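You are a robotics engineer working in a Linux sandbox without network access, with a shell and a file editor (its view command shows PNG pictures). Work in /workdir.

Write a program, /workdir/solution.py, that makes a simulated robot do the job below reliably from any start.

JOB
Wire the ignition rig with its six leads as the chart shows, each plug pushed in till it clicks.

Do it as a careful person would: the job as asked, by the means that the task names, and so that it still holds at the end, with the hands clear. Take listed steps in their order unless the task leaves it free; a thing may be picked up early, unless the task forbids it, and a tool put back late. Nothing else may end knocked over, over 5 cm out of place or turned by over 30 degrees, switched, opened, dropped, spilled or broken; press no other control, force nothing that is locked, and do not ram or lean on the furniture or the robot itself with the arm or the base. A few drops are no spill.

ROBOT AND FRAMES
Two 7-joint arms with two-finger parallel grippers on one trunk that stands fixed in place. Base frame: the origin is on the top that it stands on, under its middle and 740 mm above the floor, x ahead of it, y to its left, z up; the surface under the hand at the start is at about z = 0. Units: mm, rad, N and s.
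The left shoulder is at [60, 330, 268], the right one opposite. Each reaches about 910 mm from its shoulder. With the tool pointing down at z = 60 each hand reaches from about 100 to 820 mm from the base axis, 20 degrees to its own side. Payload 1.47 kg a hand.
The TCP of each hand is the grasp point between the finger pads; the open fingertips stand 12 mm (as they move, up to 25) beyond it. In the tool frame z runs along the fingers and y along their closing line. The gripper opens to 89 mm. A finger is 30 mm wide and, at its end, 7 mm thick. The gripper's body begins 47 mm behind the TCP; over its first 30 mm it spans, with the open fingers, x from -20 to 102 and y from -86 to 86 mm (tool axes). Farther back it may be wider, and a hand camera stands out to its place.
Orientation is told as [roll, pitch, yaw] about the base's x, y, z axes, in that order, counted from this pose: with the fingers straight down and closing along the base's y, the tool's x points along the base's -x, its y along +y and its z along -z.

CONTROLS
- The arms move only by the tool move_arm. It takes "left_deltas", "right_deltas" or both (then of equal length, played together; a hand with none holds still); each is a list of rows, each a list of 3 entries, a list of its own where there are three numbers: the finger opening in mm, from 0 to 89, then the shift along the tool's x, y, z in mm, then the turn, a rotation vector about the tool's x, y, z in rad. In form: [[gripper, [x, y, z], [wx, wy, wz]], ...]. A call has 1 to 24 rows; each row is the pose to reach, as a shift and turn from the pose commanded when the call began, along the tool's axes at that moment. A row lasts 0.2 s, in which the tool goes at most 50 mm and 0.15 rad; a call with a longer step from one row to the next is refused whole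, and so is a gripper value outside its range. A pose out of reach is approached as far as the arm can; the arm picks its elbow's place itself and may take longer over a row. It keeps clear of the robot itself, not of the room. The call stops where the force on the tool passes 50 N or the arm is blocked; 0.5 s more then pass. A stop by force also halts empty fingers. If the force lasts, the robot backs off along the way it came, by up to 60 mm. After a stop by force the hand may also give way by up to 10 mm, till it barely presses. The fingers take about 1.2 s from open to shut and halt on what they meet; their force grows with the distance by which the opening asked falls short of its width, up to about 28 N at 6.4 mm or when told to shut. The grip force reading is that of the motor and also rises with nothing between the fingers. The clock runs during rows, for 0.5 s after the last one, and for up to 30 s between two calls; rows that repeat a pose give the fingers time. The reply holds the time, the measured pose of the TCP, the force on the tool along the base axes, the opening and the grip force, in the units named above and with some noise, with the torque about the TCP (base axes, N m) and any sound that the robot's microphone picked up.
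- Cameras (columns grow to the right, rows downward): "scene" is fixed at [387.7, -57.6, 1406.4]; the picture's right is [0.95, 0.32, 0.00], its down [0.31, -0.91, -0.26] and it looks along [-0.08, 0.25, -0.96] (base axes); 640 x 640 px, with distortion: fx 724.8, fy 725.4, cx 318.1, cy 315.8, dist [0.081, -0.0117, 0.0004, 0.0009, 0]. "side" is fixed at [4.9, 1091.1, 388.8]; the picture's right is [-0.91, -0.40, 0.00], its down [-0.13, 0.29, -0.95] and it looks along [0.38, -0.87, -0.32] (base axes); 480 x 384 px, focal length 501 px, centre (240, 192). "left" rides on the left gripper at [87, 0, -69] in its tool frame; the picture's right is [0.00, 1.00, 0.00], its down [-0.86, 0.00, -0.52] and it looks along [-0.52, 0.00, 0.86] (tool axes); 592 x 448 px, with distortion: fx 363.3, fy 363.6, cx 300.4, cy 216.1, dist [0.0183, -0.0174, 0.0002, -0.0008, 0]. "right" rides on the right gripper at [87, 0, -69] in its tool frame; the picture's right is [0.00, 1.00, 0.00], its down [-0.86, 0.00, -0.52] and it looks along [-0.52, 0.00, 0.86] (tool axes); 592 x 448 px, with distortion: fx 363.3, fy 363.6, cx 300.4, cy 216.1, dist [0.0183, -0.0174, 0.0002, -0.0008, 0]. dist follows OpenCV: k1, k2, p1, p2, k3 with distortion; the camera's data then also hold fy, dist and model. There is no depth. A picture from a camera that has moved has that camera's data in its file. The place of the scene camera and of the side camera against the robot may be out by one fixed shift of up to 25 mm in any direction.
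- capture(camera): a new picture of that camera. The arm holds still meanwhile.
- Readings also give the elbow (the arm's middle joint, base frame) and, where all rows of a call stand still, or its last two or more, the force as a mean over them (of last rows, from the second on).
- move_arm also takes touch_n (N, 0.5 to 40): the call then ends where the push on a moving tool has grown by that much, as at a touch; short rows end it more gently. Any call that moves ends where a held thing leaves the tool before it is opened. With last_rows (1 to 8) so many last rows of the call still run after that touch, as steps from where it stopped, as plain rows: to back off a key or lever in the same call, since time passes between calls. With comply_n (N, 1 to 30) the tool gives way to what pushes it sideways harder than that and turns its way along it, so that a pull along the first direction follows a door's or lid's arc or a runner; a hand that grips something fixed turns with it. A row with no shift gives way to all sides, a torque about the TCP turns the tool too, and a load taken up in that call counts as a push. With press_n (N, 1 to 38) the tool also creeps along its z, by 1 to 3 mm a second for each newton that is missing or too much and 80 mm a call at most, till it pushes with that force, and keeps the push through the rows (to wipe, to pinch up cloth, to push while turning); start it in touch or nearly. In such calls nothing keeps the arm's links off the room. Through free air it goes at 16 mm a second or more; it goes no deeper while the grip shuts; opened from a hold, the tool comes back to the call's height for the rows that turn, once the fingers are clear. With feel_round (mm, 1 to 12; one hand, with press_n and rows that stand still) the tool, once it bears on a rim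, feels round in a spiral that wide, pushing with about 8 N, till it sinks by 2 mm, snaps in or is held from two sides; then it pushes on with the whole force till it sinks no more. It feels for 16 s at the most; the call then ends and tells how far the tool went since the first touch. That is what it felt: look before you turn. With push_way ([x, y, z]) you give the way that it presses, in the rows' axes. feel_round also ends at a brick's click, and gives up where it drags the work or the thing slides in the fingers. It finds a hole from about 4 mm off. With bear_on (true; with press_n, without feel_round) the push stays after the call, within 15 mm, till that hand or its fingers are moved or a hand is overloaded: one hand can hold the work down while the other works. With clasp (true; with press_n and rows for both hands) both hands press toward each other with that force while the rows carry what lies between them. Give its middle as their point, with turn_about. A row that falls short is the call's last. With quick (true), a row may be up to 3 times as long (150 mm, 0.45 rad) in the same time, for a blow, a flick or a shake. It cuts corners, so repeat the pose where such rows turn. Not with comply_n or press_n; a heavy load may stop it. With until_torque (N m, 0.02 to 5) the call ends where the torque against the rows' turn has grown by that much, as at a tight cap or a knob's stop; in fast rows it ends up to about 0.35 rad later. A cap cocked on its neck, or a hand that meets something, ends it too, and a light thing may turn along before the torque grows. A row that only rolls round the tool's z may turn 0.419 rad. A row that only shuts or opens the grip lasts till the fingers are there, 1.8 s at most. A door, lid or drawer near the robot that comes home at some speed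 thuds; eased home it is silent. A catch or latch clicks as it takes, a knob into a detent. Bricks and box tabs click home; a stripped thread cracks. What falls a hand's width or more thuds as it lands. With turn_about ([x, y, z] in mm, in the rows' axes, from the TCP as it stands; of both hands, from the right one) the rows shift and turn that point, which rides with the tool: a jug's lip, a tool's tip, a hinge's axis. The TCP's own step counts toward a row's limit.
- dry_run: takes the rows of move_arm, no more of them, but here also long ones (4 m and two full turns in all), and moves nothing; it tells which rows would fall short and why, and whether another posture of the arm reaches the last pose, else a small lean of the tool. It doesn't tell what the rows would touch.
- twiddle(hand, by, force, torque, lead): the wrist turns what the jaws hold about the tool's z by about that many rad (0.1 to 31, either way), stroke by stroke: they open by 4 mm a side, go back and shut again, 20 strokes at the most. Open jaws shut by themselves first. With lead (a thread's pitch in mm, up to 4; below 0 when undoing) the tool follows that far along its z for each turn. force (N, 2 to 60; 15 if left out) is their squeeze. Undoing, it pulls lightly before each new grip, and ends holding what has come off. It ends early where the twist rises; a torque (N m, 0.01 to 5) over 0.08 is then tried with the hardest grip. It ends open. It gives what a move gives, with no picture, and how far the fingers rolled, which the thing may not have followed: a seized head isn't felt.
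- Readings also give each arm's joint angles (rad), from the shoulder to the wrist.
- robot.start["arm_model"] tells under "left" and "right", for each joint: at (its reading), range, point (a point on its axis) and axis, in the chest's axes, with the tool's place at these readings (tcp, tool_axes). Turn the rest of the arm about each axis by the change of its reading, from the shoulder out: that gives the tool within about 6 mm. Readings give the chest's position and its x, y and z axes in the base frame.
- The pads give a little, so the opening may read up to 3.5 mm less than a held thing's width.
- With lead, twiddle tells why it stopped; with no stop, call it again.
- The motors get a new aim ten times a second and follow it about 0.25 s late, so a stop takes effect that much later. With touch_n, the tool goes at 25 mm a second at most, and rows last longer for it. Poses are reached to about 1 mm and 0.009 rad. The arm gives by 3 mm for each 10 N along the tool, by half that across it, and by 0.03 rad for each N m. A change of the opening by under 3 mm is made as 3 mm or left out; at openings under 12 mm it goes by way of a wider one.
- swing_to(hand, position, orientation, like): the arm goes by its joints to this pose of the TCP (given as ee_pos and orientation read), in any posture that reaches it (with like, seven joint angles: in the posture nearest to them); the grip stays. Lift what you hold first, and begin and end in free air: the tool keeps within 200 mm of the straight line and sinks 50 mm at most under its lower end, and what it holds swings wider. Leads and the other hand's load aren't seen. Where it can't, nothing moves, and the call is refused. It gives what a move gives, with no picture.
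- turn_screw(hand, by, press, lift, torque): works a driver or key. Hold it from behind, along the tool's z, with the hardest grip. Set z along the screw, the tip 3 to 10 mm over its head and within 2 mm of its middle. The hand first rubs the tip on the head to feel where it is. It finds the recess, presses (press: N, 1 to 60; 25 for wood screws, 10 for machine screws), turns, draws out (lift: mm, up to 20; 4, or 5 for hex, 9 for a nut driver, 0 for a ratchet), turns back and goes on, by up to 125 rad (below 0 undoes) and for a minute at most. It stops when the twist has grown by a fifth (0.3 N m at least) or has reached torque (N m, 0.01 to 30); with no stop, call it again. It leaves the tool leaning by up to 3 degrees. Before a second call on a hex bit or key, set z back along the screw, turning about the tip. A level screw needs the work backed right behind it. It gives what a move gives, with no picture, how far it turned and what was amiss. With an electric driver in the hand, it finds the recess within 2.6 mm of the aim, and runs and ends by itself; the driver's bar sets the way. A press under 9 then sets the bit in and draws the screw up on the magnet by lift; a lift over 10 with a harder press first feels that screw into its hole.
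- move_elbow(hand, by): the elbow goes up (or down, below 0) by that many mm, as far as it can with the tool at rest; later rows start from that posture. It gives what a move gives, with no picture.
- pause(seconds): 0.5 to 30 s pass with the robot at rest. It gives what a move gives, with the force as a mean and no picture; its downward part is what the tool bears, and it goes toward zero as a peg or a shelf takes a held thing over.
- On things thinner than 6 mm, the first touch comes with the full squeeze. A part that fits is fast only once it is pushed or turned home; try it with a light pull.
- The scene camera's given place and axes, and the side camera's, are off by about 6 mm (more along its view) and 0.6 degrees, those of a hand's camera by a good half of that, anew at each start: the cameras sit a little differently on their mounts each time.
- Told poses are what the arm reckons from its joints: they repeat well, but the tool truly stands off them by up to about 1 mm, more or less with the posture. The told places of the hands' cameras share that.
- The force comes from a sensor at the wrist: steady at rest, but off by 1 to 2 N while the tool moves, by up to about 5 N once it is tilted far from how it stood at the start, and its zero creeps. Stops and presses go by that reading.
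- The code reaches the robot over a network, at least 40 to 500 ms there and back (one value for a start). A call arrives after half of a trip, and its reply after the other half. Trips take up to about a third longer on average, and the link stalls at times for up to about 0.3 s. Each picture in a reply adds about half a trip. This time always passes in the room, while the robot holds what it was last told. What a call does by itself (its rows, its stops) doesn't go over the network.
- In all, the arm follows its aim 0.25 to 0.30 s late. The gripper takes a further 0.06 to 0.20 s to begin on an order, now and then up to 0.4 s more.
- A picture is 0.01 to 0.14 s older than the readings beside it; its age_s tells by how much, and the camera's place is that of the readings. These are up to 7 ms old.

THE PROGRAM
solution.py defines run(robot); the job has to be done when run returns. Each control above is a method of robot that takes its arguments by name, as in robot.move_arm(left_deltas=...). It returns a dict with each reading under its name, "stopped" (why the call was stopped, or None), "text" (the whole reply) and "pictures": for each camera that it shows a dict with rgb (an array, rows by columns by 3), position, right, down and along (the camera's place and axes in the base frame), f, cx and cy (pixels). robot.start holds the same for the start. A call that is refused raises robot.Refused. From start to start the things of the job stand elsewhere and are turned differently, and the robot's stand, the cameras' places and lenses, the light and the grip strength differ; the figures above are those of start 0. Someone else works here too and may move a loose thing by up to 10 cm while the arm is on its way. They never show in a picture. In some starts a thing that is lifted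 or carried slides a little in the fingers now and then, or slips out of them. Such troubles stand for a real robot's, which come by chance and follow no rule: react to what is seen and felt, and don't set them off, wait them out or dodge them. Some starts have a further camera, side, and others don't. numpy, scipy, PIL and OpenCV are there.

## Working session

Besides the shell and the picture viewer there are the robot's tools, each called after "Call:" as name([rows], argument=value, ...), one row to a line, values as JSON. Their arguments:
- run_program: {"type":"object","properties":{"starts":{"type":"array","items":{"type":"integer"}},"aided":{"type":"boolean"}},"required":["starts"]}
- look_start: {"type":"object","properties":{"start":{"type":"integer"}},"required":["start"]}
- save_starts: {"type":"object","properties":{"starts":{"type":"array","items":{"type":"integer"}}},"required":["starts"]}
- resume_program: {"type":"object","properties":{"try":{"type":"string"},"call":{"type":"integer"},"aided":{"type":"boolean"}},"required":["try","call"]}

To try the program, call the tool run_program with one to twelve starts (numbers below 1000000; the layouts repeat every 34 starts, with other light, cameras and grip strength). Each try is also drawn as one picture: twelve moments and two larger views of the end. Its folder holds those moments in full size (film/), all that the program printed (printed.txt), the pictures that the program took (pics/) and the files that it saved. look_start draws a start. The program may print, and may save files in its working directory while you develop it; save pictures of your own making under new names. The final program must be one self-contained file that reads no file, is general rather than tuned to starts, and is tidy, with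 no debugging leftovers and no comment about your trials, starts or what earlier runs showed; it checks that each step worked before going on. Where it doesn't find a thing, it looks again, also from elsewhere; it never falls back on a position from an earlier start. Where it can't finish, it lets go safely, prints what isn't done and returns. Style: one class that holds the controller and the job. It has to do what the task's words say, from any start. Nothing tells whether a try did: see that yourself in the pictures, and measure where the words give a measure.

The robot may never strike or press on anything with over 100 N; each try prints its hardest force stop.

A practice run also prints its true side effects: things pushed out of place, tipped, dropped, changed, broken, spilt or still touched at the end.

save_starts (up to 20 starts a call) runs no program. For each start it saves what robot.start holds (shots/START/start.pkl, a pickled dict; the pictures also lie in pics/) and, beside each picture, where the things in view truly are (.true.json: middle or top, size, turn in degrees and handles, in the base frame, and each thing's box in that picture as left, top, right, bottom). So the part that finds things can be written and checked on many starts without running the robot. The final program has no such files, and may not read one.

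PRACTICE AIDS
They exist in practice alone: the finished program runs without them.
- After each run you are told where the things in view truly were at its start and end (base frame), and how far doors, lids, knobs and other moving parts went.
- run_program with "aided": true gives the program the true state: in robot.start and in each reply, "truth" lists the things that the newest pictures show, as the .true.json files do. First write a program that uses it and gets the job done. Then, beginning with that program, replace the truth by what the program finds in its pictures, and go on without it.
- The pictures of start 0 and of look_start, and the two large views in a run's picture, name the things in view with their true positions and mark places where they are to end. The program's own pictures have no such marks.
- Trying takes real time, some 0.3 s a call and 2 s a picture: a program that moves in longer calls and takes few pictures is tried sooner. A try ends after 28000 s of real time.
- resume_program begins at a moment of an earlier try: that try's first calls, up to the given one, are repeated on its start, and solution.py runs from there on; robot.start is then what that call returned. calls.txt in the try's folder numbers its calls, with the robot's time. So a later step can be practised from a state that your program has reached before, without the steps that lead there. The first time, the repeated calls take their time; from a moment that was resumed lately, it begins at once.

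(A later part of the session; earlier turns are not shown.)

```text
2008.3    cord [array([-57., -14.,  41.]), array([  19., -150.,   41.])] score 0.39 top 115
2015.1    swing left [ 1.74 -0.95  0.    2.15  0.    1.95 -1.5 ] off [-0.02 -0.01  0.01  0.    0.01 -0.   -0.01] 
.
.
.
.
.
.
.
.
.
.
.
.
.
.
.
.
.
.
.
.
.
.
.
.
.
.
.
.
.
.
.
.
.
.
.
.
.
.
.
.
.
.
.
.
.
.
.
.
.
.
.
.
.
.
.
.
.
.
.
.

start 53: the program ran to its end; ended at 1347 s after 699 calls; force stops 0; side effects: none; picture: runs/012_start53/film.png
truly, at the start (base frame, mm): spark lead middle [702.0, 410.0, 2.0]; orange plug middle [607.0, 356.0, 7.0], turned -161.0 degrees; orange plug middle [635.0, 324.0, 7.0], turned -140.0 degrees; spark lead middle [773.0, 379.0, 2.0]; orange plug middle [686.0, 312.0, 7.0], turned -153.0 degrees; orange plug middle [718.0, 285.0, 7.0], turned -133.0 degrees; spark lead middle [136.0, -151.0, 2.0]; orange plug middle [186.0, -54.0, 7.0], turned -153.0 degrees; orange plug middle [219.0, -80.0, 7.0], turned -125.0 degrees; spark lead middle [324.0, -171.0, 2.0]; orange plug middle [392.0, -85.0, 7.0], turned -164.0 degrees; orange plug middle [419.0, -117.0, 7.0], turned -137.0 degrees; red lead middle [625.0, 492.0, 2.0]; red plug middle [551.0, 415.0, 7.0], turned -169.0 degrees; red plug middle [586.0, 392.0, 7.0], turned -127.0 degrees; blue lead middle [98.0, -43.0, 2.0]
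truly, at the end (base frame, mm): spark lead middle [393.0, 172.0, 66.0]; orange plug middle [459.0, 177.0, 52.0], turned -137.0 degrees; orange plug middle [399.0, 225.0, 52.0], turned 83.0 degrees; spark lead middle [453.0, 260.0, 89.0]; orange plug middle [530.0, 248.0, 52.0], turned 148.0 degrees; orange plug middle [380.0, 206.0, 53.0], turned 23.0 degrees; spark lead middle [338.0, 117.0, 59.0]; orange plug middle [388.0, 107.0, 52.0], turned 37.0 degrees; orange plug middle [340.0, 166.0, 52.0], turned 33.0 degrees; spark lead middle [298.0, 123.0, 83.0]; orange plug middle [360.0, 186.0, 52.0], turned -144.0 degrees; orange plug middle [318.0, 36.0, 52.0], turned -127.0 degrees; red lead middle [486.0, 228.0, 99.0]; red plug middle [488.0, 301.0, 54.0], turned -123.0 degrees; red plug middle [419.0, 246.0, 54.0], turned -162.0 degrees; blue lead middle [261.0, 105.0, 148.0]
.32] 0.89 3 0
1326.1    seated 2 [-0.6   0.29 -0.05] 0.83 3 0
1326.1    seated 3V [0.01 0.41 0.41] 0.84 3 0
1326.1    seated C [-0.04  0.15 -0.22] 0.93 3 0
1326.1    seated 4 [-0.65  0.27 -0.2 ] 0.56 3 0
1326.1    seated D [0.1  0.35 0.7 ] 0.89 2 0
1326.1    seated 3 [-0.45  0.54 -0.79] 0.86 3 0
1326.1    seated switch [0.05 0.5  1.19] 0.85 2 0
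1326.1    seated SW [-0.2   0.44  0.29] 0.96 3 0
1326.1    cord [array([-57., -70.,  41.]), array([ -48., -158.,   41.])] score 0.72 top 208
1326.1    cord [array([-57.,  70.,  41.]), array([-48., 158.,  41.])] score 0.67 top 111
1326.1    cord [array([  19., -150.,   41.]), array([-57., -14.,  41.])] score 0.61 top 99
1326.1    cord [array([ 19., 150.,  41.]), array([-57.,  14.,  41.])] score 0.54 top 106
1326.1    cord [array([-57.,  42.,  41.]), array([19., 50., 41.])] score 0.43 top 96
1326.1    cord [array([ 19., -50.,  41.]), array([-57., -42.,  41.])] score 0.39 top 101
1326.1 look right [ -25. -100.   40.] cost 0.7
1333.2    swing right [ 0.99 -0.65  0.15  2.71 -0.27  0.47  0.56] off [-0.02 -0.01  0.01  0.    0.03 -0.01 -0.02] 
1336.4    refined [ 409.84  155.93   -0.42 -786.23] [-1.3  -1.55 -6.71  2.13 -2.79  0.25]
1336.4    seated B [ 0.    0.65 -0.64] 1.00 3 0
1336.4    seated 1 [-0.09 -0.27  1.79] 0.68 3 0
1336.4    seated 2 [0.04 0.78 0.35] 0.83 3 0
1336.4    seated 3V [ 0.23  0.99 -0.72] 0.72 1 0
1336.4    seated C [ 0.26  0.3  -0.38] 0.90 3 0
1336.4    seated 4 [-0.28  0.62 -1.05] 0.83 3 0
1336.4    seated D [-0.19  0.51  0.33] 0.80 3 0
1336.4    seated 3 [-0.16  0.82 -2.06] 0.77 3 0
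1336.4    seated SW [-0.04  0.27  0.45] 0.90 3 0
1336.4    cord [array([ -48., -158.,   41.]), array([-57., -70.,  41.])] score 0.83 top 212
1336.4    cord [array([-57.,  70.,  41.]), array([-48., 157.,  41.])] score 0.67 top 111
1336.4    cord [array([-57.,  42.,  41.]), array([19., 50., 41.])] score 0.55 top 101
1336.4    cord [array([  19., -150.,   41.]), array([-57., -14.,  41.])] score 0.49 top 99
1336.4    cord [array([ 19., 150.,  41.]), array([-57.,  14.,  41.])] score 0.43 top 106
1336.4    cord [array([ 19., -50.,  41.]), array([-57., -42.,  41.])] score 0.31 top 101
1344.8    swing right [ 1.15 -0.7   0.21  1.86 -0.11  1.96  0.78] off [-0.   -0.01  0.    0.    0.   -0.   -0.  ] 
1346.9    swing right [ 0.   -0.95  0.    2.15  0.    1.95  0.6 ] off [-0.01  0.    0.   -0.    0.    0.   -0.01] 
.
.
.
.
.
.
.
.
.
.
.
.
.
.
.
.
.
.
.
.
.
.
.
.
.
.
.
.
.
.
.
.
.
.
.
.
.
.
.
.
.
.
.
.
.
.
.
.
.
.
.
.
.
.
.
.
.
.
.
.

start 54: the program ran to its end; ended at 1463 s after 752 calls; force stops 0; side effects: none; picture: runs/012_start54/film.png
truly, at the start (base frame, mm): spark lead middle [141.0, 130.0, 2.0]; orange plug middle [192.0, 34.0, 7.0], turned -73.0 degrees; orange plug middle [225.0, 60.0, 7.0], turned -52.0 degrees; spark lead middle [225.0, 244.0, 2.0]; orange plug middle [270.0, 145.0, 7.0], turned -77.0 degrees; orange plug middle [304.0, 169.0, 7.0], turned -56.0 degrees; spark lead middle [643.0, -429.0, 2.0]; orange plug middle [559.0, -359.0, 7.0], turned -75.0 degrees; orange plug middle [592.0, -333.0, 7.0], turned -48.0 degrees; spark lead middle [776.0, -330.0, 2.0]; orange plug middle [673.0, -293.0, 7.0], turned -55.0 degrees; orange plug middle [694.0, -257.0, 7.0], turned -28.0 degrees; red lead middle [110.0, -38.0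, 2.0]; red plug middle [109.0, -145.0, 7.0], turned -125.0 degrees; red plug middle [150.0, -137.0, 7.0], turned -83.0 degrees; blue lead middle [613.0, -533.0, 2.0]
truly, at the end (base frame, mm): spark lead middle [352.0, -87.0, 97.0]; orange plug middle [388.0, -107.0, 52.0], turned -50.0 degrees; orange plug middle [340.0, -166.0, 52.0], turned -103.0 degrees; spark lead middle [320.0, -94.0, 73.0]; orange plug middle [318.0, -36.0, 52.0], turned 177.0 degrees; orange plug middle [360.0, -186.0, 52.0], turned 142.0 degrees; spark lead middle [381.0, -175.0, 99.0]; orange plug middle [459.0, -177.0, 52.0], turned -102.0 degrees; orange plug middle [399.0, -226.0, 52.0], turned 148.0 degrees; spark lead middle [432.0, -262.0, 64.0]; orange plug middle [380.0, -206.0, 52.0], turned -95.0 degrees; orange plug middle [530.0, -248.0, 52.0], turned -96.0 degrees; red lead middle [267.0, -121.0, 58.0]; red plug middle [321.0, -147.0, 55.0], turned 100.0 degrees; red plug middle [265.0, -78.0, 54.0], turned -27.0 degrees; blue lead middle [416.0, -261.0, 60.0]
0.70 3 0
1434.5    seated SW [-0.18 -0.18  1.32] 0.86 3 0
1434.5    cord [array([-48., 158.,  41.]), array([-57.,  70.,  41.])] score 0.69 top 97
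1434.5    cord [array([ -48., -158.,   41.]), array([-57., -70.,  41.])] score 0.61 top 96
1434.5    cord [array([-57.,  14.,  41.]), array([ 19., 150.,  41.])] score 0.46 top 107
1434.5    cord [array([  19., -150.,   41.]), array([-57., -14.,  41.])] score 0.41 top 93
1434.5 look right [-25. 100.  40.] cost 0.4
1444.1    seated B [0.05 0.28 0.56] 0.88 3 0
1444.1    seated 1 [ 0.04  0.06 -0.38] 0.59 3 0
1444.1    seated A [-0.06  0.13  1.34] 0.71 3 0
1444.1    seated 2 [-0.26 -0.22  0.13] 0.82 3 0
1444.1    seated 3V [0.46 0.35 1.79] 0.70 3 0
1444.1    seated C [-0.03  0.29  0.8 ] 0.92 3 0
1444.1    seated 4 [-0.11 -0.02  0.27] 0.92 3 0
1444.1    seated 3 [-0.   -0.45 -0.66] 0.86 3 0
1444.1    seated SW [-0.54  0.77  0.74] 0.64 3 0
1444.1    cord [array([-48., 158.,  41.]), array([-57.,  70.,  41.])] score 0.68 top 99
1444.1    cord [array([ 19., -50.,  41.]), array([-57., -42.,  41.])] score 0.63 top 107
1444.1    cord [array([ -48., -158.,   41.]), array([-57., -70.,  41.])] score 0.49 top 96
1444.1    cord [array([-57.,  14.,  41.]), array([ 19., 150.,  41.])] score 0.37 top 107
1444.1    cord [array([  19., -150.,   41.]), array([-57., -14.,  41.])] score 0.33 top 93
1444.1 look right [ -25. -100.   40.] cost 0.2
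1455.6    seated B [-0.09 -0.09  0.69] 0.95 3 0
1455.6    seated 1 [ 0.17 -0.22  0.15] 0.82 3 0
1455.6    seated A [ 0.05 -0.03  0.15] 0.68 2 0
1455.6    seated 2 [-0.12 -0.21  0.59] 0.88 3 0
1455.6    seated battery [-0.22 -0.58  0.84] 0.81 2 0
1455.6    seated 3V [-0.47 -0.28 -0.41] 0.50 3 0
1455.6    seated C [ 0.06 -0.12  1.84] 0.90 3 0
1455.6    seated 4 [-0.19 -0.29  0.55] 0.86 3 0
1455.6    seated D [-0.3  -0.09  1.39] 0.85 3 0
1455.6    seated 3 [-0.2  -0.15  0.41] 0.87 3 0
1455.6    seated SW [-0.05  0.08  0.82] 0.95 3 0
1455.6    cord [array([  19., -150.,   41.]), array([-57., -14.,  41.])] score 0.67 top 95
1455.6    cord [array([ 19., -50.,  41.]), array([-57., -42.,  41.])] score 0.64 top 105
1455.6    cord [array([ -48., -158.,   41.]), array([-57., -70.,  41.])] score 0.60 top 97
1455.6    cord [array([-48., 158.,  41.]), array([-57.,  70.,  41.])] score 0.54 top 99
1462.7    swing right [-0.95 -0.95  0.    2.15  0.    1.95  1.36] off [ 0.  0.  0. -0. -0.  0.  0.] 
.
.
.
.
.
.
.
.
.
.
.
.
.
.
.
.
.
.
.
.
.
.
.
.
.
.
.
.
.
.
.
.
.
.
.
.
.
.
.
.
.
.
.
.
.
.
.
.
.
.
.
.
.
.
.
.
.
.
.
.

start 56: the program ran to its end; ended at 1451 s after 706 calls; force stops 0; side effects: none; picture: runs/012_start56/film.png
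truly, at the start (base frame, mm): spark lead middle [126.0, 166.0, 2.0]; orange plug middle [192.0, 80.0, 7.0], turned -63.0 degrees; orange plug middle [220.0, 111.0, 7.0], turned -44.0 degrees; spark lead middle [220.0, 163.0, 2.0]; orange plug middle [317.0, 107.0, 7.0], turned -85.0 degrees; orange plug middle [323.0, 148.0, 7.0], turned -78.0 degrees; spark lead middle [732.0, -398.0, 2.0]; orange plug middle [625.0, -373.0, 7.0], turned -49.0 degrees; orange plug middle [643.0, -335.0, 7.0], turned -22.0 degrees; spark lead middle [834.0, -218.0, 2.0]; orange plug middle [725.0, -217.0, 7.0], turned -36.0 degrees; orange plug middle [733.0, -176.0, 7.0], turned -9.0 degrees; red lead middle [114.0, 21.0, 2.0]; red plug middle [110.0, -85.0, 7.0], turned -127.0 degrees; red plug middle [151.0, -79.0, 7.0], turned -85.0 degrees; blue lead middle [547.0, -507.0, 2.0]
truly, at the end (base frame, mm): spark lead middle [323.0, -92.0, 71.0]; orange plug middle [360.0, -186.0, 52.0], turned -31.0 degrees; orange plug middle [318.0, -36.0, 52.0], turned 139.0 degrees; spark lead middle [312.0, -107.0, 65.0]; orange plug middle [388.0, -107.0, 52.0], turned -46.0 degrees; orange plug middle [340.0, -166.0, 52.0], turned 14.0 degrees; spark lead middle [385.0, -166.0, 96.0]; orange plug middle [459.0, -177.0, 52.0], turned 54.0 degrees; orange plug middle [399.0, -226.0, 52.0], turned -44.0 degrees; spark lead middle [463.0, -233.0, 114.0]; orange plug middle [530.0, -248.0, 52.0], turned 48.0 degrees; orange plug middle [380.0, -206.0, 52.0], turned -179.0 degrees; red lead middle [300.0, -88.0, 69.0]; red plug middle [320.0, -146.0, 55.0], turned 69.0 degrees; red plug middle [265.0, -79.0, 54.0], turned 112.0 degrees; blue lead middle [491.0, -249.0, 127.0]
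6 -0.3  3.3]
1400.7    press -0.2 [-2.6  0.   5.9]
1401.7    press 3.9 [-2.3 -0.5  9. ]
1402.6    press 3.4 [-3.1 -0.5 11.9]
1403.5    press 2.9 [-2.3  1.1 13.3]
1404.5    heard snap
1404.5    press 0.0 [0.6 1.3 8.1]
1405.4 RESULT SW True 13.1
1415.7 look right [-181. -169.   21.] cost 0.4
1417.9    swing right [-0.07 -0.31  0.49  2.3  -0.46  1.4   2.1 ] off [-0.01 -0.    0.01  0.    0.   -0.   -0.  ] 
1423.8    seated 1 [-0.09  1.08 -1.5 ] 0.65 2 0
1423.8    seated 2 [-0.18  0.48 -0.81] 0.94 3 0
1423.8    seated 3V [0.06 0.38 0.35] 0.56 1 0
1423.8    seated C [ 0.32  1.09 -0.82] 0.72 3 0
1423.8    seated 4 [-0.01  0.47 -1.14] 0.90 3 0
1423.8    seated D [ 0.34  0.48 -0.6 ] 0.94 3 0
1423.8    seated 3 [-0.    0.67 -0.7 ] 0.90 3 0
1423.8    seated switch [ 0.06  0.12 -0.23] 0.87 1 0
1423.8    seated SW [0.13 0.38 0.39] 0.94 3 0
1423.8 look right [-25. 100.  40.] cost 0.3
1428.1    swing right [ 0.86 -0.21  0.47  2.15 -0.47  1.54  2.19] off [-0.01 -0.    0.02  0.   -0.   -0.    0.  ] 
1431.8    seated B [-0.11 -0.09 -0.24] 0.83 3 0
1431.8    seated 1 [-0.27 -0.01 -1.35] 0.58 3 0
1431.8    seated A [ 0.03  0.73 -0.59] 0.79 3 0
1431.8    seated 2 [-0.17 -0.18 -1.16] 0.55 3 0
1431.8    seated 3V [-0.12  0.63  0.49] 0.81 3 0
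1431.8    seated C [ 0.55 -0.19 -1.79] 0.90 3 0
1431.8    seated 4 [ 0.07 -0.48 -1.82] 0.75 3 0
1431.8    seated 3 [ 0.18 -0.28 -1.77] 0.86 3 0
1431.8    seated SW [ 0.62 -0.36  0.46] 0.50 1 0
1431.8    cord [array([-57., -42.,  41.]), array([ 19., -50.,  41.])] score 0.67 top 109
1431.8 look right [ -25. -100.   40.] cost 0.2
1443.0    seated B [-0.28  0.4  -0.1 ] 0.98 3 0
1443.0    seated 1 [-0.52  0.26 -0.84] 0.64 3 0
1443.0    seated A [0.13 0.2  0.06] 0.79 2 0
1443.0    seated 2 [-0.7   0.44 -1.11] 0.90 3 0
1443.0    seated battery [ 0.01 -0.22  1.36] 0.65 2 0
1443.0    seated 3V [-0.04  0.1   0.89] 0.78 3 0
1443.0    seated C [0.02 0.25 0.38] 0.73 3 0
1443.0    seated 4 [-0.03  0.03  0.58] 0.76 3 0
1443.0    seated D [ 0.16 -0.25 -0.55] 0.77 3 0
1443.0    seated 3 [-0.07  0.25 -0.1 ] 0.72 3 0
1443.0    seated SW [-0.09 -0.12  1.36] 0.89 3 0
1443.0    cord [array([ -48., -158.,   41.]), array([-57., -70.,  41.])] score 0.73 top 173
1443.0    cord [array([-57., -42.,  41.]), array([ 19., -50.,  41.])] score 0.53 top 109
1451.0    swing right [-0.95 -0.95  0.    2.15  0.    1.95  1.38] off [ 0. -0. -0.  0.  0.  0.  0.] 
.
.
.
.
.
.
.
.
.
.
.
.
.
.
.
.
.
.
.
.
.
.
.
.
.
.
.
.
.
.
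.
.
.
.
.
.
.
.
.
.
.
.
.
.
.
.
.
.
.
.
.
.
.
.
.
.
.
.
.
.

start 58: the program ran to its end; ended at 3830 s after 1755 calls; force stops 1, the hardest at 50 N; side effects: none; picture: runs/012_start58/film.png
truly, at the start (base frame, mm): spark lead middle [740.0, 421.0, 2.0]; orange plug middle [643.0, 371.0, 7.0], turned -163.0 degrees; orange plug middle [669.0, 339.0, 7.0], turned -143.0 degrees; spark lead middle [776.0, 263.0, 2.0]; orange plug middle [693.0, 192.0, 7.0], turned -150.0 degrees; orange plug middle [726.0, 166.0, 7.0], turned -129.0 degrees; spark lead middle [148.0, -97.0, 2.0]; orange plug middle [216.0, -11.0, 7.0], turned -164.0 degrees; orange plug middle [243.0, -43.0, 7.0], turned -137.0 degrees; spark lead middle [220.0, -186.0, 2.0]; orange plug middle [284.0, -98.0, 7.0], turned -162.0 degrees; orange plug middle [313.0, -128.0, 7.0], turned -134.0 degrees; red lead middle [560.0, 528.0, 2.0]; red plug middle [481.0, 456.0, 7.0], turned -172.0 degrees; red plug middle [515.0, 431.0, 7.0], turned -130.0 degrees; blue lead middle [84.0, -9.0, 2.0]
truly, at the end (base frame, mm): spark lead middle [386.0, 183.0, 67.0]; orange plug middle [459.0, 177.0, 52.0], turned -140.0 degrees; orange plug middle [400.0, 226.0, 52.0], turned 86.0 degrees; spark lead middle [459.0, 255.0, 70.0]; orange plug middle [530.0, 248.0, 52.0], turned 63.0 degrees; orange plug middle [380.0, 206.0, 52.0], turned -39.0 degrees; spark lead middle [378.0, 179.0, 74.0]; orange plug middle [388.0, 107.0, 52.0], turned 89.0 degrees; orange plug middle [340.0, 166.0, 55.0], turned -6.0 degrees; spark lead middle [307.0, 113.0, 36.0]; orange plug middle [292.0, 46.0, 28.0], turned 35.0 degrees; orange plug middle [292.0, 179.0, 20.0], turned 51.0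 degrees; red lead middle [461.0, 323.0, 73.0]; red plug middle [420.0, 245.0, 54.0], turned 69.0 degrees; red plug middle [488.0, 301.0, 54.0], turned -117.0 degrees; blue lead middle [295.0, 109.0, 68.0]
54.3  21.7] az 78 pitch 5 support 0.77
3786.0    cord [array([-48., 158.,  41.]), array([-57.,  70.,  41.])] score 0.80 top 104
3786.0 look left [170. 260.   0.] cost 2.2
3795.8    swing left [-0.78 -0.11  0.56  2.35  1.37  0.78 -2.04] off [ 0.03  0.   -0.03 -0.   -0.   -0.    0.  ] 
3800.3    seated B [-0.56 -0.02 -0.6 ] 1.00 3 0
3800.3    seated A [-0.35  0.22 -0.72] 0.79 3 0
3800.3    cord [array([-48., 158.,  41.]), array([-57.,  70.,  41.])] score 0.80 top 104
3800.3 NO PLAN ('orange', 'D', '3') 0
3800.3 look left [-25. 100.  40.] cost 0.5
3803.7    swing left [-0.32 -0.11 -0.06  2.09  0.6   1.46 -2.11] off [ 0.02 -0.   -0.02 -0.    0.   -0.   -0.  ] 
3808.4    seated B [-0.04 -0.33 -0.52] 0.81 3 0
3808.4    seated 1 [-0.22 -0.12 -0.87] 0.62 3 0
3808.4    seated A [ 0.05 -0.21 -0.15] 0.90 3 0
3808.4    seated 2 [-0.41 -0.21 -0.62] 0.75 3 0
3808.4    seated 3V [ 0.65 -0.35  0.66] 0.81 3 0
3808.4    seated C [-0.23 -0.44 -0.55] 0.86 3 0
3808.4    seated 4 [-0.44 -0.49  1.79] 0.90 3 0
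3808.4    seated SW [-1.05 -1.08  0.7 ] 0.69 3 0
3808.4    plug orange [-98.7 -56.9  25.4] az 78 pitch -15 support 0.75
3808.4    cord [array([-48., 158.,  41.]), array([-57.,  70.,  41.])] score 0.82 top 104
3808.4 look left [ -25. -100.   40.] cost 0.3
3816.6    swing left [ 0.17 -0.09 -0.07  2.04  0.49  1.63 -2.33] off [-0.03  0.    0.03 -0.    0.    0.   -0.  ] 
3821.2    seated B [ 0.53 -0.08 -0.25] 0.95 3 0
3821.2    seated 1 [ 0.53 -0.17 -1.23] 0.51 3 0
3821.2    seated A [ 0.39 -0.25  0.45] 0.88 2 0
3821.2    seated 2 [ 0.27 -0.17 -0.15] 0.71 3 0
3821.2    seated battery [ 0.51 -0.14  0.96] 0.88 2 0
3821.2    seated 3V [ 0.35 -0.29  0.3 ] 0.93 3 0
3821.2    seated C [ 0.3  -0.44  0.4 ] 0.90 3 0
3821.2    seated 4 [ 0.28 -0.2   3.05] 0.82 3 0
3821.2    seated SW [-0.23 -0.65  1.44] 0.83 3 0
3821.2    plug orange [  -2.8 -173.8   15.3] az -109 pitch 80 support 0.64
3821.2    plug orange [-101.   -60.8   15.3] az 129 pitch 80 support 0.66
3821.2    cord [array([ -48., -158.,   41.]), array([-57., -70.,  41.])] score 0.68 top 105
3821.2    cord [array([-48., 158.,  41.]), array([-57.,  70.,  41.])] score 0.66 top 104
3821.2    cord [array([19., 50., 41.]), array([-57.,  42.,  41.])] score 0.52 top 102
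3829.5    swing left [-0.95 -0.95  0.    2.15  0.    1.95 -1.5 ] off [ 0.05 -0.01 -0.02  0.   -0.02 -0.    0.04] 
.
.
.
.
.
.
.
.
.
.
.
.
.
.
.
.
.
.
.
.
.
.
.
.
.
.
.
.
.
.
.
.
.
.
.
.
.
.
.
.
.
.
.
.
.
.
.
.
.
.
.
.
.
.
.
.
.
.
.
.
Not done: the orange lead from D to 3.
```

```bash
cd /workdir; ls; wc -l src/*.py solution.py; ls runs | tail -30
```

```text
ba0.py
base.py
build.py
camu.py
dev.py
e1.py
e2.py
e3.py
e4.py
ed.py
exp.py
exp_resume.py
kin.py
lint.py
mont.py
pics
rigs.pkl
runs
shot.py
shots
show.py
solution.py
src
src_009
src_010
src_run_resume.py
start0
t_ba.py
t_ba2.py
t_ch.py
t_ch2.py
t_ch3.py
t_col.py
t_cord.py
t_dim.py
t_emp.py
t_f.py
t_fit.py
t_h.py
t_hand.py
t_ik.py
t_mast.py
t_mem.py
t_np.py
t_own.py
t_park.py
t_plan.py
t_plug.py
t_rig.py
t_rise.py
t_short.py
t_snap.py
t_sp.py
t_spring.py
t_tr.py
t_w.py
t_why.py
v
    75 src/p0_head.py
   117 src/p1_core.py
   116 src/p2a_rig.py
    91 src/p2b_chart.py
   241 src/p3_plugs.py
    67 src/p4_cords.py
   282 src/p5_arms.py
   149 src/p6_look.py
   297 src/p7_plan.py
   329 src/p8_hand.py
   122 src/p9_job.py
     4 src/run.py
  1890 solution.py
  3780 total
007_start5
008_start0
008_start16
008_start31
008_start5
009_start16
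009_start31
010_start0
010_start1
010_start11
010_start15
010_start2
010_start3
010_start4
010_start5
010_start6
010_start7
011_start15
012_start36
012_start42
012_start43
012_start46
012_start47
012_start49
012_start50
012_start51
012_start53
012_start54
012_start56
012_start58
```

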